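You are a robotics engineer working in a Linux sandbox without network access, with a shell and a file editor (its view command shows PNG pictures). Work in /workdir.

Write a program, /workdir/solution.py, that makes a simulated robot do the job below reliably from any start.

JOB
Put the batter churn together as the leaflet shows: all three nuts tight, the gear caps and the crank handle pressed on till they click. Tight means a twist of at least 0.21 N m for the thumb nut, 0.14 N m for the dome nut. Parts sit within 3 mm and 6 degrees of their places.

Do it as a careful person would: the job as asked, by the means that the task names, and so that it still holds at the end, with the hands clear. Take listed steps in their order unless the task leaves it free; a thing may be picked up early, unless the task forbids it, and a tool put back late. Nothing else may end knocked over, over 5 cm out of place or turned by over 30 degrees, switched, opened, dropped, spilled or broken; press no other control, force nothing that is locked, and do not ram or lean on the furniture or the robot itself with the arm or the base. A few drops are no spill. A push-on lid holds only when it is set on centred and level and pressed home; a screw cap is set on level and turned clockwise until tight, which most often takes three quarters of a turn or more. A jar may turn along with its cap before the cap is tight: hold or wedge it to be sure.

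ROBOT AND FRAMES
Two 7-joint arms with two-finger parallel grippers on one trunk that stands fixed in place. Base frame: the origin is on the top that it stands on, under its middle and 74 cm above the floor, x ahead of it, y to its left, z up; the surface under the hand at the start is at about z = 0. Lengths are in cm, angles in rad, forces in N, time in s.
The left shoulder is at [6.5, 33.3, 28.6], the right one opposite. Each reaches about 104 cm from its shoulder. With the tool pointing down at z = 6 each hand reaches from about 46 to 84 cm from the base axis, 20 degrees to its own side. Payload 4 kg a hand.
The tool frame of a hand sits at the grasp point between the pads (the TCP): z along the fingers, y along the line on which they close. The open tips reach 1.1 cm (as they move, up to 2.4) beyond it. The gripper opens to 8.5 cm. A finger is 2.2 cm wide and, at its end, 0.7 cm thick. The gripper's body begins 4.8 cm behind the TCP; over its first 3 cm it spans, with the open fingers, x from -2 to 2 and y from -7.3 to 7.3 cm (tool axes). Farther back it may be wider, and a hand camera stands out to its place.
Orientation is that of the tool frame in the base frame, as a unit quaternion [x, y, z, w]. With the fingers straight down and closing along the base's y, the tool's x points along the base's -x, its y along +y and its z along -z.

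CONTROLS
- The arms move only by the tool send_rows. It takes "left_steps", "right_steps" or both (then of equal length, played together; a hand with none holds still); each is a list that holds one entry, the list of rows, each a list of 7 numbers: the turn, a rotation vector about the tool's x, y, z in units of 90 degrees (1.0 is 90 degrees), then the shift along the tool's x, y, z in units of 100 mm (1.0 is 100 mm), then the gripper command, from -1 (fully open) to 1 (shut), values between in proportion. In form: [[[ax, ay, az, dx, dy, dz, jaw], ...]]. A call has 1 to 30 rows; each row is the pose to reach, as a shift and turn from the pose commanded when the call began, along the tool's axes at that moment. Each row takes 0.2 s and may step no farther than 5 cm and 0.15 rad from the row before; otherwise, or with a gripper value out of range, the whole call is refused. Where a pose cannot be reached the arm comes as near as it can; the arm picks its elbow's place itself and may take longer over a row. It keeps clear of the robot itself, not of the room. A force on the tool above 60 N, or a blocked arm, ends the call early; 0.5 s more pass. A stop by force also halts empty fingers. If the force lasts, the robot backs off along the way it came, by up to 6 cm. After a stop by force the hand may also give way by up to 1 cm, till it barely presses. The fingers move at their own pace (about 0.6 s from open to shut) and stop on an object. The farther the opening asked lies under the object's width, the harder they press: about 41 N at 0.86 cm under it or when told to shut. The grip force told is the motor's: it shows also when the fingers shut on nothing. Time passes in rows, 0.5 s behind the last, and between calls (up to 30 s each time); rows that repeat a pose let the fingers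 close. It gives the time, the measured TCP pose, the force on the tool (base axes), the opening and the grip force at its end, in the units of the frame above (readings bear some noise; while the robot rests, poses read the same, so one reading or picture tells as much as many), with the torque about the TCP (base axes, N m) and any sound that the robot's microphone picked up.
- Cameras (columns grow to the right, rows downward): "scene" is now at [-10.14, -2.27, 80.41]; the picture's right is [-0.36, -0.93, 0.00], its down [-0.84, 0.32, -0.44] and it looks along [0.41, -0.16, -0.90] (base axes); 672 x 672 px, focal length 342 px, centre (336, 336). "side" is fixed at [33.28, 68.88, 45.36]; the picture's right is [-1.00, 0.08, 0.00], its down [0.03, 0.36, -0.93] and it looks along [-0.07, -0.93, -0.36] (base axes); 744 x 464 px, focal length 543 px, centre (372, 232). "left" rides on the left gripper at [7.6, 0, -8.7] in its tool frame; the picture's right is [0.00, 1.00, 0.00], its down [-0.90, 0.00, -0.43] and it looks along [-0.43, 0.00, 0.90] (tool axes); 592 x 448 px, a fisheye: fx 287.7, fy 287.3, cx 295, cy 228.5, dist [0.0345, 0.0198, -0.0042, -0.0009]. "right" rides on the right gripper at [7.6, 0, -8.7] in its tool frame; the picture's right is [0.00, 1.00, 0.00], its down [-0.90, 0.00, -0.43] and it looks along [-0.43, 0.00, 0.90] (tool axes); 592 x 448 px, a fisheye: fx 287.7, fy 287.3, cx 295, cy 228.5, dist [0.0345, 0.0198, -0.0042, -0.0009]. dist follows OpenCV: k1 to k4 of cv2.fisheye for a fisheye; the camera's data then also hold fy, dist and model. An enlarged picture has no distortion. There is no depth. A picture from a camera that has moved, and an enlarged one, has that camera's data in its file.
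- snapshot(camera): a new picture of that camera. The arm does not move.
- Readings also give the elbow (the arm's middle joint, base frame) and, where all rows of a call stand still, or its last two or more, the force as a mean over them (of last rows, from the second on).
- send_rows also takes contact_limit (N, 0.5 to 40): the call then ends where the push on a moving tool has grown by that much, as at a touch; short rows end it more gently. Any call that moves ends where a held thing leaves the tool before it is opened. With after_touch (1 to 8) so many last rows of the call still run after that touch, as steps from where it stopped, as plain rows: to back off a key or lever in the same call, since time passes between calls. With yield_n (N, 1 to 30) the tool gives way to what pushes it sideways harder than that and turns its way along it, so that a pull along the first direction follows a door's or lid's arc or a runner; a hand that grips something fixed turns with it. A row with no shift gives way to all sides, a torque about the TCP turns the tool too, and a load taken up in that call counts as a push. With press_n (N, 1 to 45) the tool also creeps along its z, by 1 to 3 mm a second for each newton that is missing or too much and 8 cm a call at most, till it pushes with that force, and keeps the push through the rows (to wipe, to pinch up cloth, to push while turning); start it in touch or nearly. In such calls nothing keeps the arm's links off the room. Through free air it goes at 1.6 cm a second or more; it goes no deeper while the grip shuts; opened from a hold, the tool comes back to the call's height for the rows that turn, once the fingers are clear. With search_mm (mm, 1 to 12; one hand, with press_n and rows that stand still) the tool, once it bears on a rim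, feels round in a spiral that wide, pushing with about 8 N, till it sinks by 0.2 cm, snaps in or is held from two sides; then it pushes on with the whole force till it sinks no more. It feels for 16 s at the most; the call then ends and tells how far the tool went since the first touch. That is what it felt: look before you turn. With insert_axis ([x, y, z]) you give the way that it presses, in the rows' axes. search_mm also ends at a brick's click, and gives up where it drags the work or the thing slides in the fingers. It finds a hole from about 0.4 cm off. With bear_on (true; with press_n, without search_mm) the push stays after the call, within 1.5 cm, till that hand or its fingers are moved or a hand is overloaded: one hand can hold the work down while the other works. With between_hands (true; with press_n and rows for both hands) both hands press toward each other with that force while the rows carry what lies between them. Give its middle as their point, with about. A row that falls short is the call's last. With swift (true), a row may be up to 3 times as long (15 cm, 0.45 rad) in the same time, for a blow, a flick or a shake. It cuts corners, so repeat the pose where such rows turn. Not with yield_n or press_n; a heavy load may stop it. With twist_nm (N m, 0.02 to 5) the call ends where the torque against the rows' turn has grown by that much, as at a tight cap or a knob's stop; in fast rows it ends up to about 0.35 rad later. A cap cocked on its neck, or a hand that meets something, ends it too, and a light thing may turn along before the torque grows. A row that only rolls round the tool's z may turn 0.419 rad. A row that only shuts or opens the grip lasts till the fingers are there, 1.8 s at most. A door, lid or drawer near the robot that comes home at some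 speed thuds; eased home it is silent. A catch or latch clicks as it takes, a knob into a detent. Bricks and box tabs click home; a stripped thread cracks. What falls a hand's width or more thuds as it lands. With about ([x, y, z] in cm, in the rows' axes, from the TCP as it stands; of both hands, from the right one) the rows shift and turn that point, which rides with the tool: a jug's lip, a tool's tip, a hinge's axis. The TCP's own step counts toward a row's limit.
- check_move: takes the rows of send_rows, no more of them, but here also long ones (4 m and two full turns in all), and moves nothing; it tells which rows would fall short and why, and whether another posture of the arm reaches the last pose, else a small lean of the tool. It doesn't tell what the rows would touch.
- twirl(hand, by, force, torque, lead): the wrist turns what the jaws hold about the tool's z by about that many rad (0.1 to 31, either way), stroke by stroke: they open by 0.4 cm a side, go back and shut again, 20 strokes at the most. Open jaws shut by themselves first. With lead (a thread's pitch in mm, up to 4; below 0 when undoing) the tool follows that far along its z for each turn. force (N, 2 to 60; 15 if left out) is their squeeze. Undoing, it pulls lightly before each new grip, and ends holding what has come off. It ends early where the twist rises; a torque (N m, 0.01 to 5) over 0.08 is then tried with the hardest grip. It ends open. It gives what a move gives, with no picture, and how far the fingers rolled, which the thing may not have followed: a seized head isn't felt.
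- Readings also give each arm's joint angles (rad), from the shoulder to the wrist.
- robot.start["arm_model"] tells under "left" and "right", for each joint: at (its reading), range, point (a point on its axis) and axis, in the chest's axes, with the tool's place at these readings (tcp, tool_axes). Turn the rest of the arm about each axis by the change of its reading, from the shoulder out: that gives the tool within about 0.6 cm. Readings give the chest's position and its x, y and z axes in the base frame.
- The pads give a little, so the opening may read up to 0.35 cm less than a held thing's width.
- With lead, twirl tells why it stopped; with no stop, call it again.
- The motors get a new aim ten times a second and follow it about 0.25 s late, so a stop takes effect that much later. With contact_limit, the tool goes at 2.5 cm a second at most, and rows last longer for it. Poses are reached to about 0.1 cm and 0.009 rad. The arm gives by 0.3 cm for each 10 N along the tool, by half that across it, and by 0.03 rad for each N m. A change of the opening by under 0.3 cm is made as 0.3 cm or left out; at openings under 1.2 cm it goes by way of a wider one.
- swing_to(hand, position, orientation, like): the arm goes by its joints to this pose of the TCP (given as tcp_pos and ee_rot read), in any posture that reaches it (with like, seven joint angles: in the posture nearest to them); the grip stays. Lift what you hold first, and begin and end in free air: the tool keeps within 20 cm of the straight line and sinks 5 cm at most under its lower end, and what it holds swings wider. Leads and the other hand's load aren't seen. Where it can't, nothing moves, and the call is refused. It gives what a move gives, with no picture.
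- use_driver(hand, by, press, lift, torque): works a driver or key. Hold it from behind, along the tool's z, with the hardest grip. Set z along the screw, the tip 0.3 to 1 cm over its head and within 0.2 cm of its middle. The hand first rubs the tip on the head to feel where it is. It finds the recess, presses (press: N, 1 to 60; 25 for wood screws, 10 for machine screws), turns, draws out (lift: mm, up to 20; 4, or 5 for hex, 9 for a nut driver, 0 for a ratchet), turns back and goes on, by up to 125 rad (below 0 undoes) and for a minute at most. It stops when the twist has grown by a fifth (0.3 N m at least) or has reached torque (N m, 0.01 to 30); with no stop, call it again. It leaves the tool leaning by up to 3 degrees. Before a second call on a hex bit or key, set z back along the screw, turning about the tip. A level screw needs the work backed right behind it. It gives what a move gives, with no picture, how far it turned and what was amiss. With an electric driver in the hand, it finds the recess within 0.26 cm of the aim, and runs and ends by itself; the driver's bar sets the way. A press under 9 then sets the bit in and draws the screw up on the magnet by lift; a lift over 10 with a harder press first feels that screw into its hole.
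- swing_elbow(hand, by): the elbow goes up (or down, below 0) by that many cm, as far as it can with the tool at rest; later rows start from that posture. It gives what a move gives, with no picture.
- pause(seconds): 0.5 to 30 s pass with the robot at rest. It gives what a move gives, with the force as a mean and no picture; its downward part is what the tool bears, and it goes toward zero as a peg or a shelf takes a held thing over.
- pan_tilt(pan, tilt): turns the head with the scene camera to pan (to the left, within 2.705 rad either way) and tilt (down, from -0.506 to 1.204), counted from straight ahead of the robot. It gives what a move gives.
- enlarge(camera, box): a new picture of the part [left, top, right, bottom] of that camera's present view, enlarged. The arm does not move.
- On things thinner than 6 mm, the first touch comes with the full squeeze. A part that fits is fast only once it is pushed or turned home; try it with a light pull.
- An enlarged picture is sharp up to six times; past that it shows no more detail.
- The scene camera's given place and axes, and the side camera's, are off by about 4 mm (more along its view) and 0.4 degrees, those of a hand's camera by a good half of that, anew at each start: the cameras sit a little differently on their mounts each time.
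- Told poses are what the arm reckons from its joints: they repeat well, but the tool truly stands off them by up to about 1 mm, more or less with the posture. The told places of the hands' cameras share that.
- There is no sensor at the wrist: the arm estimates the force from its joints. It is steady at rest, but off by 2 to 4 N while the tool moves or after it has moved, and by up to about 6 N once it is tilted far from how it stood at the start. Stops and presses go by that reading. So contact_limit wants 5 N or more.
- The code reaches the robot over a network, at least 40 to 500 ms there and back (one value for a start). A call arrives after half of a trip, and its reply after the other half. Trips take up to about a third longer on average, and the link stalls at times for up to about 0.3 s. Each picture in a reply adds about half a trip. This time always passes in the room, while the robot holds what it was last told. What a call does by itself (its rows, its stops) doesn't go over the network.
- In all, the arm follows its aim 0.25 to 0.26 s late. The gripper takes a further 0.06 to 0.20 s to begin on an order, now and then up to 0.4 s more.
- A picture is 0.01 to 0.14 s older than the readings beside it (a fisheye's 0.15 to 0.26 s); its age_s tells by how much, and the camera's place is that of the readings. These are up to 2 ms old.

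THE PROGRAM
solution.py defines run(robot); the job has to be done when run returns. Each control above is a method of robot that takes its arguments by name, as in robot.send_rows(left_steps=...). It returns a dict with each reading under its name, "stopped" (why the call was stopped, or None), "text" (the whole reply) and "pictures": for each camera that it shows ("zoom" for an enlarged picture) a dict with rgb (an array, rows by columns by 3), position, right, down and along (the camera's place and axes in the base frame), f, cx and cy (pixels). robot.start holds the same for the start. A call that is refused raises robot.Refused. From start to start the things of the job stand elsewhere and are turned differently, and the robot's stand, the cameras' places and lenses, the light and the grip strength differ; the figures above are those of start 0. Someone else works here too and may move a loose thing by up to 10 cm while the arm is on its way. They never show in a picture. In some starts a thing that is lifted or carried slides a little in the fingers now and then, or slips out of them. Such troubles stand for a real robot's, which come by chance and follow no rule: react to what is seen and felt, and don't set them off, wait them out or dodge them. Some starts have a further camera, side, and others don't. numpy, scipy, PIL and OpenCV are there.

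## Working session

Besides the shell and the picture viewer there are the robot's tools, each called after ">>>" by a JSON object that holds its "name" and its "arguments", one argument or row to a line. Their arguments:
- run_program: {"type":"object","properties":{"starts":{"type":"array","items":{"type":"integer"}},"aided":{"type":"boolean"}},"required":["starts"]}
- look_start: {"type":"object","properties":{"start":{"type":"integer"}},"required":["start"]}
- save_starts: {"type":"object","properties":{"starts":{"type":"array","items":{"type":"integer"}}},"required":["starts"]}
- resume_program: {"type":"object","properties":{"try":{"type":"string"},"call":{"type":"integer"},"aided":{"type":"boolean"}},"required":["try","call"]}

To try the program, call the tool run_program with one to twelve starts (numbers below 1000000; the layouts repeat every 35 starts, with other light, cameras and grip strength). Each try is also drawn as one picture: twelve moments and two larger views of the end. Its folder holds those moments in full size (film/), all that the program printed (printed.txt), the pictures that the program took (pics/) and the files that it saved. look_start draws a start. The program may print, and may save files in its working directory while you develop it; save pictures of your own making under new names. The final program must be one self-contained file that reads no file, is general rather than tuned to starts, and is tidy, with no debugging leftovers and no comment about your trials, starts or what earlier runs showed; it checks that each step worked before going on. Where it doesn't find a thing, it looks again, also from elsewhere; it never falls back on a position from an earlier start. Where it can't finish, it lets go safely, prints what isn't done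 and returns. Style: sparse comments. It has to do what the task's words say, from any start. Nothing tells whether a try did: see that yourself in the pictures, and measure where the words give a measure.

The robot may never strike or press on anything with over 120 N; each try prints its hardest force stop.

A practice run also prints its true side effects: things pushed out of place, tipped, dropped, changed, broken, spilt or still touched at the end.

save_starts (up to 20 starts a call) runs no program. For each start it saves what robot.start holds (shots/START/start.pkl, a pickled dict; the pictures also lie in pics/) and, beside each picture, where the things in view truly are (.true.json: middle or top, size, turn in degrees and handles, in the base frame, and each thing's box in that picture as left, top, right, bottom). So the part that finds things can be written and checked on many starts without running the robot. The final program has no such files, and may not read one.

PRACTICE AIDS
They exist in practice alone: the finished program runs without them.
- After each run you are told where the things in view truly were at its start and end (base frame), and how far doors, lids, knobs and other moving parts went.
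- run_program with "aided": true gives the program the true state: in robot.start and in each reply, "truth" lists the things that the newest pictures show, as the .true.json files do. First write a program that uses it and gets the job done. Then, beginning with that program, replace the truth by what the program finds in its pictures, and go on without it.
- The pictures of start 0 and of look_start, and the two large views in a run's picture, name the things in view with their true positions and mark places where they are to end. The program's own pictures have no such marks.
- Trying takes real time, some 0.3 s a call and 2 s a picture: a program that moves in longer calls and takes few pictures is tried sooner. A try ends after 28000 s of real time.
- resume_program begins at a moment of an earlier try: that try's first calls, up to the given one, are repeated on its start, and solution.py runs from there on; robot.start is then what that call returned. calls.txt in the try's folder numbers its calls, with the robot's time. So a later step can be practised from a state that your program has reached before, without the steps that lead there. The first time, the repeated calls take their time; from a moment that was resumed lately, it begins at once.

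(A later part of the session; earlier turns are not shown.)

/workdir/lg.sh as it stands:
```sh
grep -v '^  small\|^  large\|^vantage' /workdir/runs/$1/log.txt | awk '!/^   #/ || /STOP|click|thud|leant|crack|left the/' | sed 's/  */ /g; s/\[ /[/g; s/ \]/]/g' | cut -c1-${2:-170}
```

```bash
cd /workdir; sh lg.sh 020_start3 160 | grep -v '^ #settle'
```

```text
calib right [-0.32 0.06 0.28] [4.29 2.31 1.36] foot [35.75 -18.83 0.] med 0.56 q 0.74
calib left [0.12 0.07 -0.38] [0.82 -5.92 1.42] foot [35.73 -18.85 -0.] med 0.52 q 0.76
CHECKPOINT calib call 99 real 213
===== bowl right 0.39 lean 0.12 [46.09 13.12 4.8]
far bowl 62 0.65 144 [0.07 0.05 -0.05 0. 0. 0.06]
near 63 0.81 263 [46.16 13.17 0.05] tilt 0.005
TRUTH steel mixing bowl [46.2, 13.1, 3.8] 100.0 0 -> [46.1, 12.9, 3.8] 98.0 0
grip 0.32
held 64 [0.57, 0.82, 0.69] 1 [-0.12 -0.43 0.03 0.1 -0.02 0.18]
TRUTH steel mixing bowl [46.1, 12.9, 8.3] 98.0 1 -> [42.7, -22.5, 18.8] 93.0 0
track 65 0.74 142 [0.25 0.05 -0.09 -0. -0. 0.09]
seat 66 0.41 199 [-0.55 -0.07 0.75 -0.01 0.01 -0.02]
TRUTH steel mixing bowl [28.8, -15.5, 18.7] 93.0 0 -> [35.7, -19.0, 6.8] 93.0 0
held 70 [0.86, 0.87, 0.86] 0 [0.01 0. -0. -0.01 0. -0.04]
TRUTH steel mixing bowl [35.7, -19.0, 6.8] 93.0 0 -> [35.7, -19.0, 6.5] 93.0 0
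 #132 t251 r send_ 19r j1.00 {'contact_limit': 7} [29.44, -13.85, 9.01] F [-0.1, -0.3, -1.0] w 0.32 21.0 STOP row 19 (right hand): touch 
lowered -0.02 [-0.42 0.43]
confirm 71 0.87 114 [-0.14 0.23 0.05 0.05 0.02 -1.] [35.71 -18.84 1.48]
CHECKPOINT bowl1 call 136 real 271
===== bridge right 0.18 lean 0.0 [17.19 13.36 3.58]
far bridge 72 0.78 348 [-0.06 -0.07 0.43 0.05 -0.01 0.]
near 77 0.76 670 [17.48 13.45 1.55] tilt 0.039
grip 0.81
held 78 [0.71, 0.79, 0.8] 1 [-0.15 -0.08 0.11 0.01 -0.1 -0.03]
TRUTH churn bridge [17.4, 13.5, 8.6] -50.0 2 -> [35.7, -11.9, 19.7] -122.0 1
track 81 0.76 239 [0.06 -0.43 0.2 -0.01 -0. -0.04]
seat 82 0.85 238 [-0.55 0.41 0.07 -0.01 -0.01 -0.01]
held 86 [0.77, 0.8, 0.81] 0 [0.16 -0.01 0.03 -0.01 0.01 -0.05]
lowered 0.02 [0.2 -0.1]
confirm 89 0.82 265 [-0.23 -0.15 -0.07 0. 0.02 0.01] [35.72 -18.89 11.4]
CHECKPOINT bridge1 call 178 real 324
===== thumb nut right 0.17 lean 0.0 [24.86 -57.04 0.95]
far thumb nut 92 0.79 84 [0.07 0.41 0.15 -0. 0. -0.]
near 93 0.82 158 [24.96 -56.62 0.4] tilt 0.0
grip 2.75
held 94 [0.79, 0.8, 0.85] 0 [0.08 -0.07 0.02 0. 0. -0.01]
TRUTH thumb nut [28.5, -47.3, 13.5] -74.0 0 -> [37.1, -32.5, 17.5] -64.0 0
TRUTH thumb nut [37.1, -32.5, 17.5] -64.0 0 -> [34.5, -13.2, 22.2] -54.0 0
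track 95 0.71 373 [0.26 0.2 -0.14 -0. 0. -0.03]
seat 96 0.84 45 [-0.13 0.35 -0.14 0. 0. -0.]
held 98 [0.82, 0.84, 0.84] 0 [-0.16 0.01 -0.03 0. 0. -0.01]
 #209 t356 r send_ 12r j1.00 {'contact_limit': 7} [41.45, -9.71, 14.65] F [-0.4, -0.5, 0.2] w 2.75 24.7 STOP row 10 (right hand): touch 
lowered -0.04 [-0.05 -0.05]
confirm 99 0.86 75 [0.25 -0.04 -0.51 0.01 -0.06 0.22] [41.47 -9.72 12.14]
CHECKPOINT thumbnut1 call 213 real 369
===== tighten right 0.0
track 100 0.74 373 [0.11 -0.22 -0.04 -0.01 0.01 0.03]
far thumb nut 101 0.91 75 [-0.04 0.02 0.08 0. 0. 0.26]
near 102 0.8 150 [41.45 -9.73 12.12] tilt 0.002
TRUTH thumb nut [41.5, -9.7, 12.8] -54.0 0 -> [41.5, -9.7, 12.4] 107.0 0
TRUTH thumb nut [41.5, -9.7, 12.4] 107.0 0 -> [41.5, -9.7, 12.1] -73.0 0
 #226 t549 r twirl {'by': 31, 'force': 15, 'torque': 0.3, 'lead': 1.5} [41.61, -9.69, 13.87] F [-0.5, 0.4, 0.3] w 4.13 0.2 ('J', [1.161, 0.597, 0.873, 1.847, -0
tightened True 37.9 0.8 [0.34 0.22 0.43]
CHECKPOINT tight1t call 229 real 579
===== thumb nut right 0.57 lean 0.0 [26.47 -62.65 0.94]
far thumb nut 104 0.94 75 [0.16 0.47 0.18 -0. -0. -0.]
near 105 0.81 150 [26.55 -62.18 0.4] tilt 0.001
grip 2.81
held 106 [0.74, 0.78, 0.79] 0 [-0.23 0.09 -0.04 0. -0. -0.02]
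TRUTH thumb nut [41.5, -9.7, 12.1] -73.0 0 -> [23.0, -31.5, 22.3] -40.0 0
TRUTH thumb nut [23.0, -31.5, 22.3] -40.0 0 -> [41.5, -9.7, 12.0] -73.0 0
track 107 0.7 252 [0.46 0.62 -0. -0. -0. 0.06]
TRUTH thumb nut [23.0, -31.5, 22.3] -40.0 0 -> [41.5, -9.7, 12.0] -73.0 0
TRUTH thumb nut [23.0, -31.5, 22.3] -40.0 0 -> [41.5, -9.7, 12.0] -73.0 0
TRUTH thumb nut [30.1, -27.9, 16.7] -40.0 0 -> [41.5, -9.7, 12.0] -73.0 0
seat 108 0.79 45 [-0.22 0.52 0.61 -0. -0. 0.]
TRUTH thumb nut [30.1, -28.0, 16.8] -40.0 0 -> [41.5, -9.7, 12.0] -73.0 0
TRUTH thumb nut [30.0, -28.0, 13.8] -40.0 0 -> [41.5, -9.7, 12.0] -73.0 0
held 110 [0.77, 0.8, 0.8] 0 [-0.25 0.02 -0.05 0. -0. -0.02]
TRUTH thumb nut [30.0, -28.0, 13.8] -40.0 0 -> [41.5, -9.7, 12.0] -73.0 0
TRUTH thumb nut [30.0, -28.0, 13.6] -40.0 0 -> [41.5, -9.7, 12.0] -73.0 0
TRUTH thumb nut [30.1, -27.9, 13.6] -40.0 0 -> [41.5, -9.7, 12.0] -73.0 0
TRUTH thumb nut [30.0, -27.9, 13.6] -40.0 0 -> [41.5, -9.7, 12.0] -73.0 0
TRUTH thumb nut [30.1, -28.0, 13.6] -40.0 0 -> [41.5, -9.7, 12.0] -73.0 0
lowered -0.11 [-0.58 -0.39]
TRUTH thumb nut [30.0, -28.0, 12.8] -40.0 0 -> [41.5, -9.7, 12.0] -73.0 0
TRUTH thumb nut [41.5, -9.7, 12.0] -73.0 0 -> [30.0, -28.0, 12.8] -40.0 0
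TRUTH thumb nut [30.0, -28.0, 12.8] -40.0 0 -> [41.5, -9.7, 12.0] -73.0 0
TRUTH thumb nut [41.5, -9.7, 12.0] -73.0 0 -> [30.0, -28.0, 12.8] -40.0 0
TRUTH thumb nut [30.0, -28.0, 12.8] -40.0 0 -> [41.5, -9.7, 12.0] -73.0 0
TRUTH thumb nut [41.5, -9.7, 12.0] -73.0 0 -> [30.0, -28.0, 12.8] -40.0 0
confirm 111 0.88 75 [-0.25 0.08 -1.09 -0.01 -0. -0.11] [29.95 -27.98 12.15]
CHECKPOINT thumbnut2 call 264 real 626
===== tighten right 0.0
TRUTH thumb nut [30.0, -28.0, 12.8] -40.0 0 -> [41.5, -9.7, 12.0] -73.0 0
TRUTH thumb nut [41.5, -9.7, 12.0] -73.0 0 -> [30.0, -28.0, 12.8] -40.0 0
TRUTH thumb nut [30.0, -28.0, 12.8] -40.0 0 -> [41.5, -9.7, 12.0] -73.0 0
TRUTH thumb nut [41.5, -9.7, 12.0] -73.0 0 -> [30.0, -28.0, 12.8] -40.0 0
TRUTH thumb nut [30.0, -28.0, 12.8] -40.0 0 -> [41.5, -9.7, 12.0] -73.0 0
TRUTH thumb nut [41.5, -9.7, 12.0] -73.0 0 -> [30.0, -28.0, 12.8] -40.0 0
track 112 0.7 288 [0.1 0.44 -0.29 -0. 0. 0.04]
TRUTH thumb nut [30.0, -28.0, 12.8] -40.0 0 -> [41.5, -9.7, 12.0] -73.0 0
TRUTH thumb nut [41.5, -9.7, 12.0] -73.0 0 -> [30.0, -28.0, 12.8] -40.0 0
far thumb nut 113 0.91 85 [-0.04 0.06 0.1 0. -0. 0.]
TRUTH thumb nut [30.0, -28.0, 12.8] -40.0 0 -> [41.5, -9.7, 12.0] -73.0 0
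TRUTH thumb nut [41.5, -9.7, 12.0] -73.0 0 -> [30.0, -28.0, 12.8] -40.0 0
TRUTH thumb nut [30.0, -28.0, 12.8] -40.0 0 -> [41.5, -9.7, 12.0] -73.0 0
TRUTH thumb nut [41.5, -9.7, 12.0] -73.0 0 -> [30.0, -28.0, 12.8] -40.0 0
near 114 0.85 160 [29.96 -27.96 12.18] tilt 0.001
TRUTH thumb nut [30.0, -28.0, 12.8] -40.0 0 -> [41.5, -9.7, 12.0] -73.0 0
TRUTH thumb nut [41.5, -9.7, 12.0] -73.0 0 -> [30.0, -28.0, 12.8] -40.0 0
TRUTH thumb nut [30.0, -28.0, 12.8] -40.0 0 -> [41.5, -9.7, 12.0] -73.0 0
TRUTH thumb nut [41.5, -9.7, 12.0] -73.0 0 -> [30.0, -28.0, 12.8] -40.0 0
TRUTH thumb nut [30.0, -28.0, 12.8] -40.0 0 -> [41.5, -9.7, 12.0] -73.0 0
TRUTH thumb nut [41.5, -9.7, 12.0] -73.0 0 -> [30.0, -28.0, 12.4] 161.0 0
TRUTH thumb nut [30.0, -28.0, 12.4] 161.0 0 -> [41.5, -9.7, 12.0] -73.0 0
TRUTH thumb nut [41.5, -9.7, 12.0] -73.0 0 -> [30.0, -28.0, 12.1] -16.0 0
TRUTH thumb nut [30.0, -28.0, 12.1] -16.0 0 -> [41.5, -9.7, 12.0] -73.0 0
TRUTH thumb nut [41.5, -9.7, 12.0] -73.0 0 -> [30.0, -28.0, 12.0] -57.0 0
 #277 t806 r twirl {'by': 31, 'force': 15, 'torque': 0.3, 'lead': 1.5} [29.95, -27.99, 13.83] F [0.1, -0.6, -0.2] w 4.21 0.1 ('J', [0.093, 0.147, -0.117, 2.368,
TRUTH thumb nut [30.0, -28.0, 12.0] -57.0 0 -> [41.5, -9.7, 12.0] -73.0 0
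TRUTH thumb nut [41.5, -9.7, 12.0] -73.0 0 -> [30.0, -28.0, 12.0] -57.0 0
TRUTH thumb nut [30.0, -28.0, 12.0] -57.0 0 -> [41.5, -9.7, 12.0] -73.0 0
TRUTH thumb nut [41.5, -9.7, 12.0] -73.0 0 -> [30.0, -28.0, 12.0] -57.0 0
tightened True 38.5 0.89 [-0.03 -0.38 0.29]
CHECKPOINT tight2t call 280 real 873
===== wiper right 2.61 lean 0.4 [46.35 -54.34 5.27]
TRUTH thumb nut [30.0, -28.0, 12.0] -57.0 0 -> [41.5, -9.7, 12.0] -73.0 0
TRUTH thumb nut [41.5, -9.7, 12.0] -73.0 0 -> [30.0, -28.0, 12.0] -57.0 0
TRUTH thumb nut [30.0, -28.0, 12.0] -57.0 0 -> [41.5, -9.7, 12.0] -73.0 0
TRUTH thumb nut [41.5, -9.7, 12.0] -73.0 0 -> [30.0, -28.0, 12.0] -57.0 0
TRUTH thumb nut [30.0, -28.0, 12.0] -57.0 0 -> [41.5, -9.7, 12.0] -73.0 0
TRUTH thumb nut [41.5, -9.7, 12.0] -73.0 0 -> [30.0, -28.0, 12.0] -57.0 0
far wiper 116 0.69 66 [0.36 -0.02 -0.23 -0.03 0.01 0.03]
TRUTH thumb nut [30.0, -28.0, 12.0] -57.0 0 -> [41.5, -9.7, 12.0] -73.0 0
TRUTH thumb nut [41.5, -9.7, 12.0] -73.0 0 -> [30.0, -28.0, 12.0] -57.0 0
TRUTH thumb nut [30.0, -28.0, 12.0] -57.0 0 -> [41.5, -9.7, 12.0] -73.0 0
TRUTH thumb nut [41.5, -9.7, 12.0] -73.0 0 -> [30.0, -28.0, 12.0] -57.0 0
near 117 0.54 142 [46.41 -53.98 7.94] tilt 0.029
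TRUTH thumb nut [30.0, -28.0, 12.0] -57.0 0 -> [41.5, -9.7, 12.0] -73.0 0
TRUTH thumb nut [41.5, -9.7, 12.0] -73.0 0 -> [30.0, -28.0, 12.0] -57.0 0
TRUTH thumb nut [30.0, -28.0, 12.0] -57.0 0 -> [41.5, -9.7, 12.0] -73.0 0
TRUTH thumb nut [41.5, -9.7, 12.0] -73.0 0 -> [30.0, -28.0, 12.0] -57.0 0
TRUTH thumb nut [30.0, -28.0, 12.0] -57.0 0 -> [41.5, -9.7, 12.0] -73.0 0
TRUTH thumb nut [41.5, -9.7, 12.0] -73.0 0 -> [30.0, -28.0, 12.0] -57.0 0
grip 1.59
TRUTH thumb nut [30.0, -28.0, 12.0] -57.0 0 -> [41.5, -9.7, 12.0] -73.0 0
TRUTH thumb nut [41.5, -9.7, 12.0] -73.0 0 -> [30.0, -28.0, 12.0] -57.0 0
TRUTH thumb nut [30.0, -28.0, 12.0] -57.0 0 -> [41.5, -9.7, 12.0] -73.0 0
TRUTH thumb nut [41.5, -9.7, 12.0] -73.0 0 -> [30.0, -28.0, 12.0] -57.0 0
held 118 [0.48, 0.6, 0.59] 1 [-0.07 0.09 -0.01 -0.06 -0.3 -0.09]
TRUTH bowl wiper [46.4, -54.0, 10.2] -90.0 0 -> [39.7, -49.6, 24.7] -38.0 21
TRUTH thumb nut [30.0, -28.0, 12.0] -57.0 0 -> [41.5, -9.7, 12.0] -73.0 0
TRUTH thumb nut [41.5, -9.7, 12.0] -73.0 0 -> [30.0, -28.0, 12.0] -57.0 0
TRUTH bowl wiper [39.7, -49.6, 24.7] -38.0 21 -> [40.0, -31.1, 24.4] 11.0 11
TRUTH thumb nut [30.0, -28.0, 12.0] -57.0 0 -> [41.5, -9.7, 12.0] -73.0 0
TRUTH thumb nut [41.5, -9.7, 12.0] -73.0 0 -> [30.0, -28.0, 12.0] -57.0 0
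TRUTH bowl wiper [40.0, -31.1, 24.4] 11.0 11 -> [32.0, -16.8, 25.2] 58.0 0
TRUTH thumb nut [30.0, -28.0, 12.0] -57.0 0 -> [41.5, -9.7, 12.0] -73.0 0
TRUTH thumb nut [41.5, -9.7, 12.0] -73.0 0 -> [30.0, -28.0, 12.0] -57.0 0
TRUTH thumb nut [30.0, -28.0, 12.0] -57.0 0 -> [41.5, -9.7, 12.0] -73.0 0
TRUTH thumb nut [41.5, -9.7, 12.0] -73.0 0 -> [30.0, -28.0, 12.0] -57.0 0
track 119 0.71 411 [-0.18 -0.68 -0.05 0.01 -0. -0.13]
TRUTH thumb nut [30.0, -28.0, 12.0] -57.0 0 -> [41.5, -9.7, 12.0] -73.0 0
TRUTH thumb nut [41.5, -9.7, 12.0] -73.0 0 -> [30.0, -28.0, 12.0] -57.0 0
TRUTH bowl wiper [32.0, -16.8, 25.2] 58.0 0 -> [39.2, -13.4, 19.7] 58.0 0
TRUTH thumb nut [30.0, -28.0, 12.0] -57.0 0 -> [41.5, -9.7, 12.0] -73.0 0
TRUTH thumb nut [41.5, -9.7, 12.0] -73.0 0 -> [30.0, -28.0, 12.0] -57.0 0
TRUTH thumb nut [30.0, -28.0, 12.0] -57.0 0 -> [41.5, -9.7, 12.0] -73.0 0
TRUTH thumb nut [41.5, -9.7, 12.0] -73.0 0 -> [30.0, -28.0, 12.0] -57.0 0
seat 120 0.77 158 [-0.61 -0.47 0.21 0. 0. 0.04]
TRUTH thumb nut [30.0, -28.0, 12.0] -57.0 0 -> [41.5, -9.7, 12.0] -73.0 0
TRUTH thumb nut [41.5, -9.7, 12.0] -73.0 0 -> [30.0, -28.0, 12.0] -57.0 0
TRUTH thumb nut [41.5, -9.7, 12.0] -73.0 0 -> [30.0, -28.0, 12.0] -57.0 0
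held 122 [0.56, 0.67, 0.66] 1 [0.09 0.02 -0.01 0.1 -0.1 0.17]
TRUTH bowl wiper [39.1, -13.6, 16.7] 57.0 0 -> [39.1, -13.5, 16.5] 58.0 1
TRUTH thumb nut [41.5, -9.7, 12.0] -73.0 0 -> [30.0, -28.0, 12.0] -57.0 0
TRUTH thumb nut [41.5, -9.7, 12.0] -73.0 0 -> [30.0, -28.0, 12.0] -57.0 0
TRUTH thumb nut [41.5, -9.7, 12.0] -73.0 0 -> [30.0, -28.0, 12.0] -57.0 0
TRUTH thumb nut [41.5, -9.7, 12.0] -73.0 0 -> [30.0, -28.0, 12.0] -57.0 0
 #309 t860 r send_ 21r j1.00 {'contact_limit': 7} [39.31, -13.15, 14.47] F [-0.5, 1.1, 1.3] w 1.59 25.3 STOP row 20 (right hand): touch 
lowered 0.13 [-0.41 -0.18]
TRUTH thumb nut [30.0, -28.0, 12.0] -57.0 0 -> [41.5, -9.7, 12.0] -73.0 0
TRUTH thumb nut [41.5, -9.7, 12.0] -73.0 0 -> [30.0, -28.0, 12.0] -57.0 0
TRUTH thumb nut [30.0, -28.0, 12.0] -57.0 0 -> [41.5, -9.7, 12.0] -73.0 0
TRUTH thumb nut [41.5, -9.7, 12.0] -73.0 0 -> [30.0, -28.0, 12.0] -57.0 0
TRUTH thumb nut [30.0, -28.0, 12.0] -57.0 0 -> [41.5, -9.7, 12.0] -73.0 0
TRUTH thumb nut [41.5, -9.7, 12.0] -73.0 0 -> [30.0, -28.0, 12.0] -57.0 0
confirm 123 0.66 72 [0.01 -0.63 0.92 -0.08 0. -0.42] [39.04 -13.53 11.51]
CHECKPOINT wiper1 call 313 real 952
===== wiper right 1.5 lean 0.15 [46.42 -59.67 5.18]
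TRUTH thumb nut [30.0, -28.0, 12.0] -57.0 0 -> [41.5, -9.7, 12.0] -73.0 0
TRUTH thumb nut [41.5, -9.7, 12.0] -73.0 0 -> [30.0, -28.0, 12.0] -57.0 0
TRUTH thumb nut [30.0, -28.0, 12.0] -57.0 0 -> [41.5, -9.7, 12.0] -73.0 0
TRUTH thumb nut [41.5, -9.7, 12.0] -73.0 0 -> [30.0, -28.0, 12.0] -57.0 0
TRUTH thumb nut [30.0, -28.0, 12.0] -57.0 0 -> [41.5, -9.7, 12.0] -73.0 0
TRUTH thumb nut [41.5, -9.7, 12.0] -73.0 0 -> [30.0, -28.0, 12.0] -57.0 0
TRUTH thumb nut [30.0, -28.0, 12.0] -57.0 0 -> [41.5, -9.7, 12.0] -73.0 0
TRUTH thumb nut [41.5, -9.7, 12.0] -73.0 0 -> [30.0, -28.0, 12.0] -57.0 0
far wiper 124 0.77 81 [0.31 -0. -0. -0.02 0.02 -0.]
TRUTH thumb nut [30.0, -28.0, 12.0] -57.0 0 -> [41.5, -9.7, 12.0] -73.0 0
TRUTH thumb nut [41.5, -9.7, 12.0] -73.0 0 -> [30.0, -28.0, 12.0] -57.0 0
TRUTH thumb nut [30.0, -28.0, 12.0] -57.0 0 -> [41.5, -9.7, 12.0] -73.0 0
TRUTH thumb nut [41.5, -9.7, 12.0] -73.0 0 -> [30.0, -28.0, 12.0] -57.0 0
near 125 0.65 149 [46.39 -59.41 7.86] tilt 0.006
TRUTH thumb nut [30.0, -28.0, 12.0] -57.0 0 -> [41.5, -9.7, 12.0] -73.0 0
TRUTH thumb nut [41.5, -9.7, 12.0] -73.0 0 -> [30.0, -28.0, 12.0] -57.0 0
TRUTH thumb nut [30.0, -28.0, 12.0] -57.0 0 -> [41.5, -9.7, 12.0] -73.0 0
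TRUTH thumb nut [41.5, -9.7, 12.0] -73.0 0 -> [30.0, -28.0, 12.0] -57.0 0
TRUTH thumb nut [30.0, -28.0, 12.0] -57.0 0 -> [41.5, -9.7, 12.0] -73.0 0
TRUTH thumb nut [41.5, -9.7, 12.0] -73.0 0 -> [30.0, -28.0, 12.0] -57.0 0
grip 1.59
TRUTH thumb nut [30.0, -28.0, 12.0] -57.0 0 -> [41.5, -9.7, 12.0] -73.0 0
TRUTH thumb nut [41.5, -9.7, 12.0] -73.0 0 -> [30.0, -28.0, 12.0] -57.0 0
TRUTH thumb nut [30.0, -28.0, 12.0] -57.0 0 -> [41.5, -9.7, 12.0] -73.0 0
TRUTH thumb nut [41.5, -9.7, 12.0] -73.0 0 -> [30.0, -28.0, 12.0] -57.0 0
held 126 [0.64, 0.72, 0.77] 1 [0.12 0.16 0.02 0.08 0.15 -0.16]
TRUTH bowl wiper [39.1, -13.5, 8.9] 58.0 1 -> [41.5, -32.9, 24.7] -5.0 9
TRUTH thumb nut [30.0, -28.0, 12.0] -57.0 0 -> [41.5, -9.7, 12.0] -73.0 0
TRUTH thumb nut [41.5, -9.7, 12.0] -73.0 0 -> [30.0, -28.0, 12.0] -57.0 0
TRUTH bowl wiper [41.5, -32.9, 24.7] -5.0 9 -> [39.1, -13.5, 8.9] 58.0 0
TRUTH thumb nut [30.0, -28.0, 12.0] -57.0 0 -> [41.5, -9.7, 12.0] -73.0 0
TRUTH thumb nut [41.5, -9.7, 12.0] -73.0 0 -> [30.0, -28.0, 12.0] -57.0 0
TRUTH bowl wiper [39.3, -27.7, 25.3] 57.0 1 -> [39.1, -13.5, 8.9] 58.0 0
TRUTH thumb nut [30.0, -28.0, 12.0] -57.0 0 -> [41.5, -9.7, 12.0] -73.0 0
TRUTH thumb nut [41.5, -9.7, 12.0] -73.0 0 -> [30.0, -28.0, 12.0] -57.0 0
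track 127 0.66 521 [-0.12 0.54 -0.06 -0. -0. 0.]
TRUTH bowl wiper [39.4, -27.7, 25.3] 57.0 1 -> [39.1, -13.5, 8.9] 58.0 0
TRUTH thumb nut [30.0, -28.0, 12.0] -57.0 0 -> [41.5, -9.7, 12.0] -73.0 0
TRUTH thumb nut [41.5, -9.7, 12.0] -73.0 0 -> [30.0, -28.0, 12.0] -57.0 0
TRUTH bowl wiper [39.4, -27.7, 25.3] 57.0 1 -> [39.1, -13.5, 8.9] 58.0 0
TRUTH bowl wiper [39.1, -13.5, 8.9] 58.0 0 -> [28.8, -24.2, 16.8] 57.0 1
TRUTH thumb nut [30.0, -28.0, 12.0] -57.0 0 -> [41.5, -9.7, 12.0] -73.0 0
TRUTH thumb nut [41.5, -9.7, 12.0] -73.0 0 -> [30.0, -28.0, 12.0] -57.0 0
TRUTH bowl wiper [28.8, -24.2, 16.8] 57.0 1 -> [39.1, -13.5, 8.9] 58.0 0
< truncated lines 226-2301 >
... 0 -> [34.0, -21.8, 14.6] -16.0 0
TRUTH thumb nut [41.5, -9.7, 12.0] -72.0 0 -> [30.0, -28.0, 12.0] -57.0 0
far crank handle 253 0.46 72 [0.05 0.48 0.08 0. 0. -0.1]
TRUTH bowl wiper [32.3, -24.3, 8.9] 53.0 0 -> [39.1, -13.5, 8.9] 58.0 0
TRUTH small gear [37.5, -16.1, 13.0] -10.0 0 -> [33.9, -21.8, 13.0] 11.0 0
TRUTH bowl wiper [39.1, -13.5, 8.9] 58.0 0 -> [32.3, -24.3, 8.9] 53.0 0
TRUTH small gear [33.9, -21.8, 13.0] 11.0 0 -> [37.5, -16.1, 13.0] -10.0 0
TRUTH gear cap [34.0, -21.8, 14.6] -16.0 0 -> [37.6, -16.1, 14.6] -70.0 0
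TRUTH thumb nut [30.0, -28.0, 12.0] -57.0 0 -> [41.5, -9.7, 12.0] -72.0 0
TRUTH gear cap [37.6, -16.1, 14.6] -70.0 0 -> [34.0, -21.8, 14.6] -16.0 0
TRUTH thumb nut [41.5, -9.7, 12.0] -72.0 0 -> [30.0, -28.0, 12.0] -57.0 0
TRUTH bowl wiper [32.3, -24.3, 8.9] 53.0 0 -> [39.1, -13.5, 8.9] 58.0 0
TRUTH small gear [37.5, -16.1, 13.0] -10.0 0 -> [33.9, -21.8, 13.0] 11.0 0
TRUTH bowl wiper [39.1, -13.5, 8.9] 58.0 0 -> [32.3, -24.3, 8.9] 53.0 0
TRUTH small gear [33.9, -21.8, 13.0] 11.0 0 -> [37.5, -16.1, 13.0] -10.0 0
TRUTH gear cap [34.0, -21.8, 14.6] -16.0 0 -> [37.6, -16.1, 14.6] -70.0 0
TRUTH thumb nut [30.0, -28.0, 12.0] -57.0 0 -> [41.5, -9.7, 12.0] -72.0 0
TRUTH gear cap [37.6, -16.1, 14.6] -70.0 0 -> [34.0, -21.8, 14.6] -16.0 0
TRUTH thumb nut [41.5, -9.7, 12.0] -72.0 0 -> [30.0, -28.0, 12.0] -57.0 0
near 254 0.62 160 [28.08 -67.57 0.42] tilt 0.0
TRUTH bowl wiper [32.3, -24.3, 8.9] 53.0 0 -> [39.1, -13.5, 8.9] 58.0 0
TRUTH small gear [37.5, -16.1, 13.0] -10.0 0 -> [33.9, -21.8, 13.0] 11.0 0
TRUTH bowl wiper [39.1, -13.5, 8.9] 58.0 0 -> [32.3, -24.3, 8.9] 53.0 0
TRUTH small gear [33.9, -21.8, 13.0] 11.0 0 -> [37.5, -16.1, 13.0] -10.0 0
TRUTH gear cap [34.0, -21.8, 14.6] -16.0 0 -> [37.6, -16.1, 14.6] -70.0 0
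TRUTH thumb nut [30.0, -28.0, 12.0] -57.0 0 -> [41.5, -9.7, 12.0] -72.0 0
TRUTH gear cap [37.6, -16.1, 14.6] -70.0 0 -> [34.0, -21.8, 14.6] -16.0 0
TRUTH thumb nut [41.5, -9.7, 12.0] -72.0 0 -> [30.0, -28.0, 12.0] -57.0 0
TRUTH bowl wiper [32.3, -24.3, 8.9] 53.0 0 -> [39.1, -13.5, 8.9] 58.0 0
TRUTH small gear [37.5, -16.1, 13.0] -10.0 0 -> [33.9, -21.8, 13.0] 11.0 0
TRUTH bowl wiper [39.1, -13.5, 8.9] 58.0 0 -> [32.3, -24.3, 8.9] 53.0 0
TRUTH small gear [33.9, -21.8, 13.0] 11.0 0 -> [37.5, -16.1, 13.0] -10.0 0
TRUTH gear cap [34.0, -21.8, 14.6] -16.0 0 -> [37.6, -16.1, 14.6] -70.0 0
TRUTH thumb nut [30.0, -28.0, 12.0] -57.0 0 -> [41.5, -9.7, 12.0] -72.0 0
TRUTH gear cap [37.6, -16.1, 14.6] -70.0 0 -> [34.0, -21.8, 14.6] -16.0 0
TRUTH thumb nut [41.5, -9.7, 12.0] -72.0 0 -> [30.0, -28.0, 12.0] -57.0 0
TRUTH bowl wiper [32.3, -24.3, 8.9] 53.0 0 -> [39.1, -13.5, 8.9] 58.0 0
TRUTH small gear [37.5, -16.1, 13.0] -10.0 0 -> [33.9, -21.8, 13.0] 11.0 0
TRUTH bowl wiper [39.1, -13.5, 8.9] 58.0 0 -> [32.3, -24.3, 8.9] 53.0 0
TRUTH small gear [33.9, -21.8, 13.0] 11.0 0 -> [37.5, -16.1, 13.0] -10.0 0
TRUTH gear cap [34.0, -21.8, 14.6] -16.0 0 -> [37.6, -16.1, 14.6] -70.0 0
TRUTH thumb nut [30.0, -28.0, 12.0] -57.0 0 -> [41.5, -9.7, 12.0] -72.0 0
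TRUTH gear cap [37.6, -16.1, 14.6] -70.0 0 -> [34.0, -21.8, 14.6] -16.0 0
TRUTH thumb nut [41.5, -9.7, 12.0] -72.0 0 -> [30.0, -28.0, 12.0] -57.0 0
grip 2.43
TRUTH bowl wiper [32.3, -24.3, 8.9] 53.0 0 -> [39.1, -13.5, 8.9] 58.0 0
TRUTH small gear [37.5, -16.1, 13.0] -10.0 0 -> [33.9, -21.8, 13.0] 11.0 0
TRUTH bowl wiper [39.1, -13.5, 8.9] 58.0 0 -> [32.3, -24.3, 8.9] 53.0 0
TRUTH small gear [33.9, -21.8, 13.0] 11.0 0 -> [37.5, -16.1, 13.0] -10.0 0
TRUTH gear cap [34.0, -21.8, 14.6] -16.0 0 -> [37.6, -16.1, 14.6] -70.0 0
TRUTH thumb nut [30.0, -28.0, 12.0] -57.0 0 -> [41.5, -9.7, 12.0] -72.0 0
TRUTH gear cap [37.6, -16.1, 14.6] -70.0 0 -> [34.0, -21.8, 14.6] -16.0 0
TRUTH thumb nut [41.5, -9.7, 12.0] -72.0 0 -> [30.0, -28.0, 12.0] -57.0 0
TRUTH bowl wiper [32.3, -24.3, 8.9] 53.0 0 -> [39.1, -13.5, 8.9] 58.0 0
TRUTH small gear [37.5, -16.1, 13.0] -10.0 0 -> [33.9, -21.8, 13.0] 11.0 0
TRUTH bowl wiper [39.1, -13.5, 8.9] 58.0 0 -> [32.3, -24.3, 8.9] 53.0 0
TRUTH small gear [33.9, -21.8, 13.0] 11.0 0 -> [37.5, -16.1, 13.0] -10.0 0
TRUTH gear cap [34.0, -21.8, 14.6] -16.0 0 -> [37.6, -16.1, 14.6] -70.0 0
TRUTH thumb nut [30.0, -28.0, 12.0] -57.0 0 -> [41.5, -9.7, 12.0] -72.0 0
TRUTH gear cap [37.6, -16.1, 14.6] -70.0 0 -> [34.0, -21.8, 14.6] -16.0 0
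TRUTH thumb nut [41.5, -9.7, 12.0] -72.0 0 -> [30.0, -28.0, 12.0] -57.0 0
held 255 [0.56, 0.72, 0.54] 1 [0.1 0.33 0.15 -0.02 -0.19 -0.01]
TRUTH bowl wiper [32.3, -24.3, 8.9] 53.0 0 -> [39.1, -13.5, 8.9] 58.0 0
TRUTH small gear [37.5, -16.1, 13.0] -10.0 0 -> [33.9, -21.8, 13.0] 11.0 0
TRUTH bowl wiper [39.1, -13.5, 8.9] 58.0 0 -> [32.3, -24.3, 8.9] 53.0 0
TRUTH small gear [33.9, -21.8, 13.0] 11.0 0 -> [37.5, -16.1, 13.0] -10.0 0
TRUTH gear cap [34.0, -21.8, 14.6] -16.0 0 -> [37.6, -16.1, 14.6] -70.0 0
TRUTH thumb nut [30.0, -28.0, 12.0] -57.0 0 -> [41.5, -9.7, 12.0] -72.0 0
TRUTH gear cap [37.6, -16.1, 14.6] -70.0 0 -> [34.0, -21.8, 14.6] -16.0 0
TRUTH thumb nut [41.5, -9.7, 12.0] -72.0 0 -> [30.0, -28.0, 12.0] -57.0 0
TRUTH bowl wiper [32.3, -24.3, 8.9] 53.0 0 -> [39.1, -13.5, 8.9] 58.0 0
TRUTH small gear [37.5, -16.1, 13.0] -10.0 0 -> [33.9, -21.8, 13.0] 11.0 0
TRUTH bowl wiper [39.1, -13.5, 8.9] 58.0 0 -> [32.3, -24.3, 8.9] 53.0 0
TRUTH small gear [33.9, -21.8, 13.0] 11.0 0 -> [37.5, -16.1, 13.0] -10.0 0
TRUTH gear cap [34.0, -21.8, 14.6] -16.0 0 -> [37.6, -16.1, 14.6] -70.0 0
TRUTH thumb nut [30.0, -28.0, 12.0] -57.0 0 -> [41.5, -9.7, 12.0] -72.0 0
TRUTH gear cap [37.6, -16.1, 14.6] -70.0 0 -> [34.0, -21.8, 14.6] -16.0 0
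TRUTH thumb nut [41.5, -9.7, 12.0] -72.0 0 -> [30.0, -28.0, 12.0] -57.0 0
TRUTH crank handle [29.6, -57.7, 14.7] -74.0 0 -> [38.1, -37.3, 19.1] -29.0 0
TRUTH bowl wiper [32.3, -24.3, 8.9] 53.0 0 -> [39.1, -13.5, 8.9] 58.0 0
TRUTH small gear [37.5, -16.1, 13.0] -10.0 0 -> [33.9, -21.8, 13.0] 11.0 0
TRUTH bowl wiper [39.1, -13.5, 8.9] 58.0 0 -> [32.3, -24.3, 8.9] 53.0 0
TRUTH small gear [33.9, -21.8, 13.0] 11.0 0 -> [37.5, -16.1, 13.0] -10.0 0
TRUTH gear cap [34.0, -21.8, 14.6] -16.0 0 -> [37.6, -16.1, 14.6] -70.0 0
TRUTH thumb nut [30.0, -28.0, 12.0] -57.0 0 -> [41.5, -9.7, 12.0] -72.0 0
TRUTH gear cap [37.6, -16.1, 14.6] -70.0 0 -> [34.0, -21.8, 14.6] -16.0 0
TRUTH thumb nut [41.5, -9.7, 12.0] -72.0 0 -> [30.0, -28.0, 12.0] -57.0 0
TRUTH crank handle [38.1, -37.3, 19.1] -29.0 0 -> [31.8, -17.5, 23.4] 17.0 1
TRUTH bowl wiper [32.3, -24.3, 8.9] 53.0 0 -> [39.1, -13.5, 8.9] 58.0 0
TRUTH small gear [37.5, -16.1, 13.0] -10.0 0 -> [33.9, -21.8, 13.0] 11.0 0
TRUTH bowl wiper [39.1, -13.5, 8.9] 58.0 0 -> [32.3, -24.3, 8.9] 53.0 0
TRUTH small gear [33.9, -21.8, 13.0] 11.0 0 -> [37.5, -16.1, 13.0] -10.0 0
TRUTH gear cap [34.0, -21.8, 14.6] -16.0 0 -> [37.6, -16.1, 14.6] -70.0 0
TRUTH thumb nut [30.0, -28.0, 12.0] -57.0 0 -> [41.5, -9.7, 12.0] -72.0 0
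TRUTH thumb nut [41.5, -9.7, 12.0] -72.0 0 -> [30.0, -28.0, 12.0] -57.0 0
track 256 0.65 368 [0. 0.28 -0.13 0. 0. -0.01]
TRUTH bowl wiper [32.3, -24.3, 8.9] 53.0 0 -> [39.1, -13.5, 8.9] 58.0 0
TRUTH small gear [37.5, -16.1, 13.0] -10.0 0 -> [33.9, -21.8, 13.0] 11.0 0
TRUTH bowl wiper [39.1, -13.5, 8.9] 58.0 0 -> [32.3, -24.3, 8.9] 53.0 0
TRUTH small gear [33.9, -21.8, 13.0] 11.0 0 -> [37.5, -16.1, 13.0] -10.0 0
TRUTH gear cap [34.0, -21.8, 14.6] -16.0 0 -> [37.6, -16.1, 14.6] -70.0 0
TRUTH thumb nut [30.0, -28.0, 12.0] -57.0 0 -> [41.5, -9.7, 12.0] -72.0 0
TRUTH thumb nut [41.5, -9.7, 12.0] -72.0 0 -> [30.0, -28.0, 12.0] -57.0 0
respin 257 0.69 79 [-1.03 0.06 -0.1 -0.01 0.4 0.02]
TRUTH bowl wiper [32.3, -24.3, 8.9] 53.0 0 -> [39.1, -13.5, 8.9] 58.0 0
TRUTH small gear [37.5, -16.1, 13.0] -10.0 0 -> [33.9, -21.8, 13.0] 11.0 0
TRUTH bowl wiper [39.1, -13.5, 8.9] 58.0 0 -> [32.3, -24.3, 8.9] 53.0 0
TRUTH small gear [33.9, -21.8, 13.0] 11.0 0 -> [37.5, -16.1, 13.0] -10.0 0
TRUTH gear cap [34.0, -21.8, 14.6] -16.0 0 -> [37.6, -16.1, 14.6] -70.0 0
TRUTH thumb nut [30.0, -28.0, 12.0] -57.0 0 -> [41.5, -9.7, 12.0] -72.0 0
TRUTH thumb nut [41.5, -9.7, 12.0] -72.0 0 -> [30.0, -28.0, 12.0] -57.0 0
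TRUTH bowl wiper [32.3, -24.3, 8.9] 53.0 0 -> [39.1, -13.5, 8.9] 58.0 0
TRUTH small gear [37.5, -16.1, 13.0] -10.0 0 -> [33.9, -21.8, 13.0] 11.0 0
TRUTH bowl wiper [39.1, -13.5, 8.9] 58.0 0 -> [32.3, -24.3, 8.9] 53.0 0
TRUTH small gear [33.9, -21.8, 13.0] 11.0 0 -> [37.5, -16.1, 13.0] -10.0 0
TRUTH gear cap [34.0, -21.8, 14.6] -16.0 0 -> [37.6, -16.1, 14.6] -70.0 0
TRUTH thumb nut [30.0, -28.0, 12.0] -57.0 0 -> [41.5, -9.7, 12.0] -72.0 0
TRUTH thumb nut [41.5, -9.7, 12.0] -72.0 0 -> [30.0, -28.0, 12.0] -57.0 0
TRUTH bowl wiper [32.3, -24.3, 8.9] 53.0 0 -> [39.1, -13.5, 8.9] 58.0 0
TRUTH small gear [37.5, -16.1, 13.0] -10.0 0 -> [33.9, -21.8, 13.0] 11.0 0
TRUTH bowl wiper [39.1, -13.5, 8.9] 58.0 0 -> [32.3, -24.3, 8.9] 53.0 0
TRUTH small gear [33.9, -21.8, 13.0] 11.0 0 -> [37.5, -16.1, 13.0] -10.0 0
TRUTH thumb nut [30.0, -28.0, 12.0] -57.0 0 -> [41.5, -9.7, 12.0] -72.0 0
TRUTH gear cap [37.6, -16.1, 14.6] -70.0 0 -> [34.0, -21.8, 14.6] -16.0 0
TRUTH thumb nut [41.5, -9.7, 12.0] -72.0 0 -> [30.0, -28.0, 12.0] -57.0 0
seat 258 0.61 112 [-0.41 -0.07 -0.27 0. 0. -0.07]
TRUTH bowl wiper [32.3, -24.3, 8.9] 53.0 0 -> [39.1, -13.5, 8.9] 58.0 0
TRUTH small gear [37.5, -16.1, 13.0] -10.0 0 -> [33.9, -21.8, 13.0] 11.0 0
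TRUTH bowl wiper [39.1, -13.5, 8.9] 58.0 0 -> [32.3, -24.3, 8.9] 53.0 0
TRUTH small gear [33.9, -21.8, 13.0] 11.0 0 -> [37.5, -16.1, 13.0] -10.0 0
TRUTH thumb nut [30.0, -28.0, 12.0] -57.0 0 -> [41.5, -9.7, 12.0] -72.0 0
TRUTH gear cap [37.6, -16.1, 14.6] -70.0 0 -> [34.0, -21.8, 14.6] -16.0 0
TRUTH thumb nut [41.5, -9.7, 12.0] -72.0 0 -> [30.0, -28.0, 12.0] -57.0 0
TRUTH bowl wiper [32.3, -24.3, 8.9] 53.0 0 -> [39.1, -13.5, 8.9] 58.0 0
TRUTH small gear [37.5, -16.1, 13.0] -10.0 0 -> [33.9, -21.8, 13.0] 11.0 0
TRUTH bowl wiper [39.1, -13.5, 8.9] 58.0 0 -> [32.3, -24.3, 8.9] 53.0 0
TRUTH thumb nut [41.5, -9.7, 12.0] -72.0 0 -> [30.0, -28.0, 12.0] -57.0 0
held 260 [0.59, 0.71, 0.73] 1 [-0.54 0.01 0.11 -0.05 0.23 -0.]
TRUTH bowl wiper [32.3, -24.3, 8.9] 53.0 0 -> [39.1, -13.5, 8.9] 58.0 0
TRUTH small gear [37.5, -16.1, 13.0] -10.0 0 -> [33.9, -21.8, 13.0] 11.0 0
TRUTH bowl wiper [39.1, -13.5, 8.9] 58.0 0 -> [32.3, -24.3, 8.9] 53.0 0
TRUTH thumb nut [41.5, -9.7, 12.0] -72.0 0 -> [30.0, -28.0, 12.0] -57.0 0
TRUTH bowl wiper [32.3, -24.3, 8.9] 53.0 0 -> [39.1, -13.5, 8.9] 58.0 0
TRUTH small gear [37.5, -16.1, 13.0] -10.0 0 -> [33.9, -21.8, 13.0] 11.0 0
TRUTH bowl wiper [39.1, -13.5, 8.9] 58.0 0 -> [32.3, -24.3, 8.9] 53.0 0
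TRUTH thumb nut [41.5, -9.7, 12.0] -72.0 0 -> [30.0, -28.0, 12.0] -57.0 0
TRUTH bowl wiper [32.3, -24.3, 8.9] 53.0 0 -> [39.1, -13.5, 8.9] 58.0 0
TRUTH small gear [37.5, -16.1, 13.0] -10.0 0 -> [33.9, -21.8, 13.0] 11.0 0
TRUTH bowl wiper [39.1, -13.5, 8.9] 58.0 0 -> [32.3, -24.3, 8.9] 53.0 0
TRUTH thumb nut [41.5, -9.7, 12.0] -72.0 0 -> [30.0, -28.0, 12.0] -57.0 0
 #828 t1908 r send_ 23r j1.00 {'contact_limit': 7} [39.03, -13.79, 19.91] F [0.3, 1.0, 2.7] w 2.43 24.5 STOP row 23 (right hand): touch 
lowered 0.02 [0.61 0.39]
TRUTH bowl wiper [39.1, -13.5, 8.9] 58.0 0 -> [32.3, -24.3, 8.9] 53.0 0
TRUTH crank arm [37.1, -16.7, 16.7] 57.0 4 -> [37.2, -16.6, 16.6] 57.0 6
TRUTH thumb nut [41.5, -9.7, 12.0] -72.0 0 -> [30.0, -28.0, 12.0] -57.0 0
TRUTH bowl wiper [32.3, -24.3, 8.9] 53.0 0 -> [39.1, -13.5, 8.9] 58.0 0
TRUTH small gear [37.5, -16.2, 13.0] -10.0 0 -> [33.9, -21.8, 13.0] 11.0 0
TRUTH bowl wiper [39.1, -13.5, 8.9] 58.0 0 -> [32.3, -24.3, 8.9] 53.0 0
TRUTH small gear [33.9, -21.8, 13.0] 11.0 0 -> [37.5, -16.2, 13.0] -10.0 0
TRUTH crank arm [37.2, -16.6, 16.6] 57.0 6 -> [37.1, -16.7, 16.6] 57.0 4
TRUTH gear cap [34.0, -21.8, 14.6] -16.0 0 -> [37.6, -16.1, 14.6] -70.0 0
TRUTH thumb nut [30.0, -28.0, 12.0] -57.0 0 -> [41.5, -9.7, 12.0] -72.0 0
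TRUTH gear cap [37.6, -16.1, 14.6] -70.0 0 -> [34.0, -21.8, 14.6] -16.0 0
TRUTH thumb nut [41.5, -9.7, 12.0] -72.0 0 -> [30.0, -28.0, 12.0] -57.0 0
TRUTH crank handle [39.0, -13.8, 17.9] 16.0 6 -> [38.9, -13.9, 18.1] 17.0 4
TRUTH bowl wiper [32.3, -24.3, 8.9] 53.0 0 -> [39.1, -13.5, 8.9] 58.0 0
TRUTH small gear [37.5, -16.2, 13.0] -10.0 0 -> [33.9, -21.8, 13.0] 11.0 0
TRUTH bowl wiper [39.1, -13.5, 8.9] 58.0 0 -> [32.3, -24.3, 8.9] 53.0 0
TRUTH small gear [33.9, -21.8, 13.0] 11.0 0 -> [37.5, -16.2, 13.0] -10.0 0
TRUTH gear cap [34.0, -21.8, 14.6] -16.0 0 -> [37.6, -16.1, 14.6] -70.0 0
TRUTH thumb nut [30.0, -28.0, 12.0] -57.0 0 -> [41.5, -9.7, 12.0] -72.0 0
TRUTH gear cap [37.6, -16.1, 14.6] -70.0 0 -> [34.0, -21.8, 14.6] -16.0 0
TRUTH thumb nut [41.5, -9.7, 12.0] -72.0 0 -> [30.0, -28.0, 12.0] -57.0 0
CHECKPOINT crankhandle1 call 831 real 2579
TRUTH bowl wiper [32.3, -24.3, 8.9] 53.0 0 -> [39.1, -13.5, 8.9] 58.0 0
TRUTH small gear [37.5, -16.2, 13.0] -10.0 0 -> [33.9, -21.8, 13.0] 11.0 0
TRUTH bowl wiper [39.1, -13.5, 8.9] 58.0 0 -> [32.3, -24.3, 8.9] 53.0 0
TRUTH small gear [33.9, -21.8, 13.0] 11.0 0 -> [37.5, -16.2, 13.0] -10.0 0
TRUTH gear cap [34.0, -21.8, 14.6] -16.0 0 -> [37.6, -16.1, 14.6] -70.0 0
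TRUTH thumb nut [30.0, -28.0, 12.0] -57.0 0 -> [41.5, -9.7, 12.0] -72.0 0
TRUTH gear cap [37.6, -16.1, 14.6] -70.0 0 -> [34.0, -21.8, 14.6] -16.0 0
TRUTH thumb nut [41.5, -9.7, 12.0] -72.0 0 -> [30.0, -28.0, 12.0] -57.0 0
TRUTH bowl wiper [32.3, -24.3, 8.9] 53.0 0 -> [39.1, -13.5, 8.9] 58.0 0
TRUTH small gear [37.5, -16.2, 13.0] -10.0 0 -> [33.9, -21.8, 13.0] 11.0 0
TRUTH bowl wiper [39.1, -13.5, 8.9] 58.0 0 -> [32.3, -24.3, 8.9] 53.0 0
TRUTH small gear [33.9, -21.8, 13.0] 11.0 0 -> [37.5, -16.2, 13.0] -10.0 0
TRUTH gear cap [34.0, -21.8, 14.6] -16.0 0 -> [37.6, -16.1, 14.6] -70.0 0
TRUTH thumb nut [30.0, -28.0, 12.0] -57.0 0 -> [41.5, -9.7, 12.0] -72.0 0
TRUTH gear cap [37.6, -16.1, 14.6] -70.0 0 -> [34.0, -21.8, 14.6] -16.0 0
TRUTH thumb nut [41.5, -9.7, 12.0] -72.0 0 -> [30.0, -28.0, 12.0] -57.0 0
TRUTH bowl wiper [32.3, -24.3, 8.9] 53.0 0 -> [39.1, -13.5, 8.9] 58.0 0
TRUTH small gear [37.5, -16.2, 13.0] -10.0 0 -> [33.9, -21.8, 13.0] 11.0 0
TRUTH bowl wiper [39.1, -13.5, 8.9] 58.0 0 -> [32.3, -24.3, 8.9] 53.0 0
TRUTH small gear [33.9, -21.8, 13.0] 11.0 0 -> [37.5, -16.2, 13.0] -10.0 0
TRUTH gear cap [34.0, -21.8, 14.6] -16.0 0 -> [37.6, -16.1, 14.6] -70.0 0
TRUTH thumb nut [30.0, -28.0, 12.0] -57.0 0 -> [41.5, -9.7, 12.0] -72.0 0
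TRUTH gear cap [37.6, -16.1, 14.6] -70.0 0 -> [34.0, -21.8, 14.6] -16.0 0
TRUTH thumb nut [41.5, -9.7, 12.0] -72.0 0 -> [30.0, -28.0, 12.0] -57.0 0
TRUTH bowl wiper [32.3, -24.3, 8.9] 53.0 0 -> [39.1, -13.5, 8.9] 58.0 0
TRUTH small gear [37.5, -16.2, 13.0] -10.0 0 -> [33.9, -21.8, 13.0] 11.0 0
TRUTH bowl wiper [39.1, -13.5, 8.9] 58.0 0 -> [32.3, -24.3, 8.9] 53.0 0
TRUTH small gear [33.9, -21.8, 13.0] 11.0 0 -> [37.5, -16.2, 13.0] -10.0 0
TRUTH gear cap [34.0, -21.8, 14.6] -16.0 0 -> [37.6, -16.1, 14.6] -70.0 0
TRUTH thumb nut [30.0, -28.0, 12.0] -57.0 0 -> [41.5, -9.7, 12.0] -72.0 0
TRUTH gear cap [37.6, -16.1, 14.6] -70.0 0 -> [34.0, -21.8, 14.6] -16.0 0
TRUTH thumb nut [41.5, -9.7, 12.0] -72.0 0 -> [30.0, -28.0, 12.0] -57.0 0
real 2585 cpu 193 calls 835 pics 259
```

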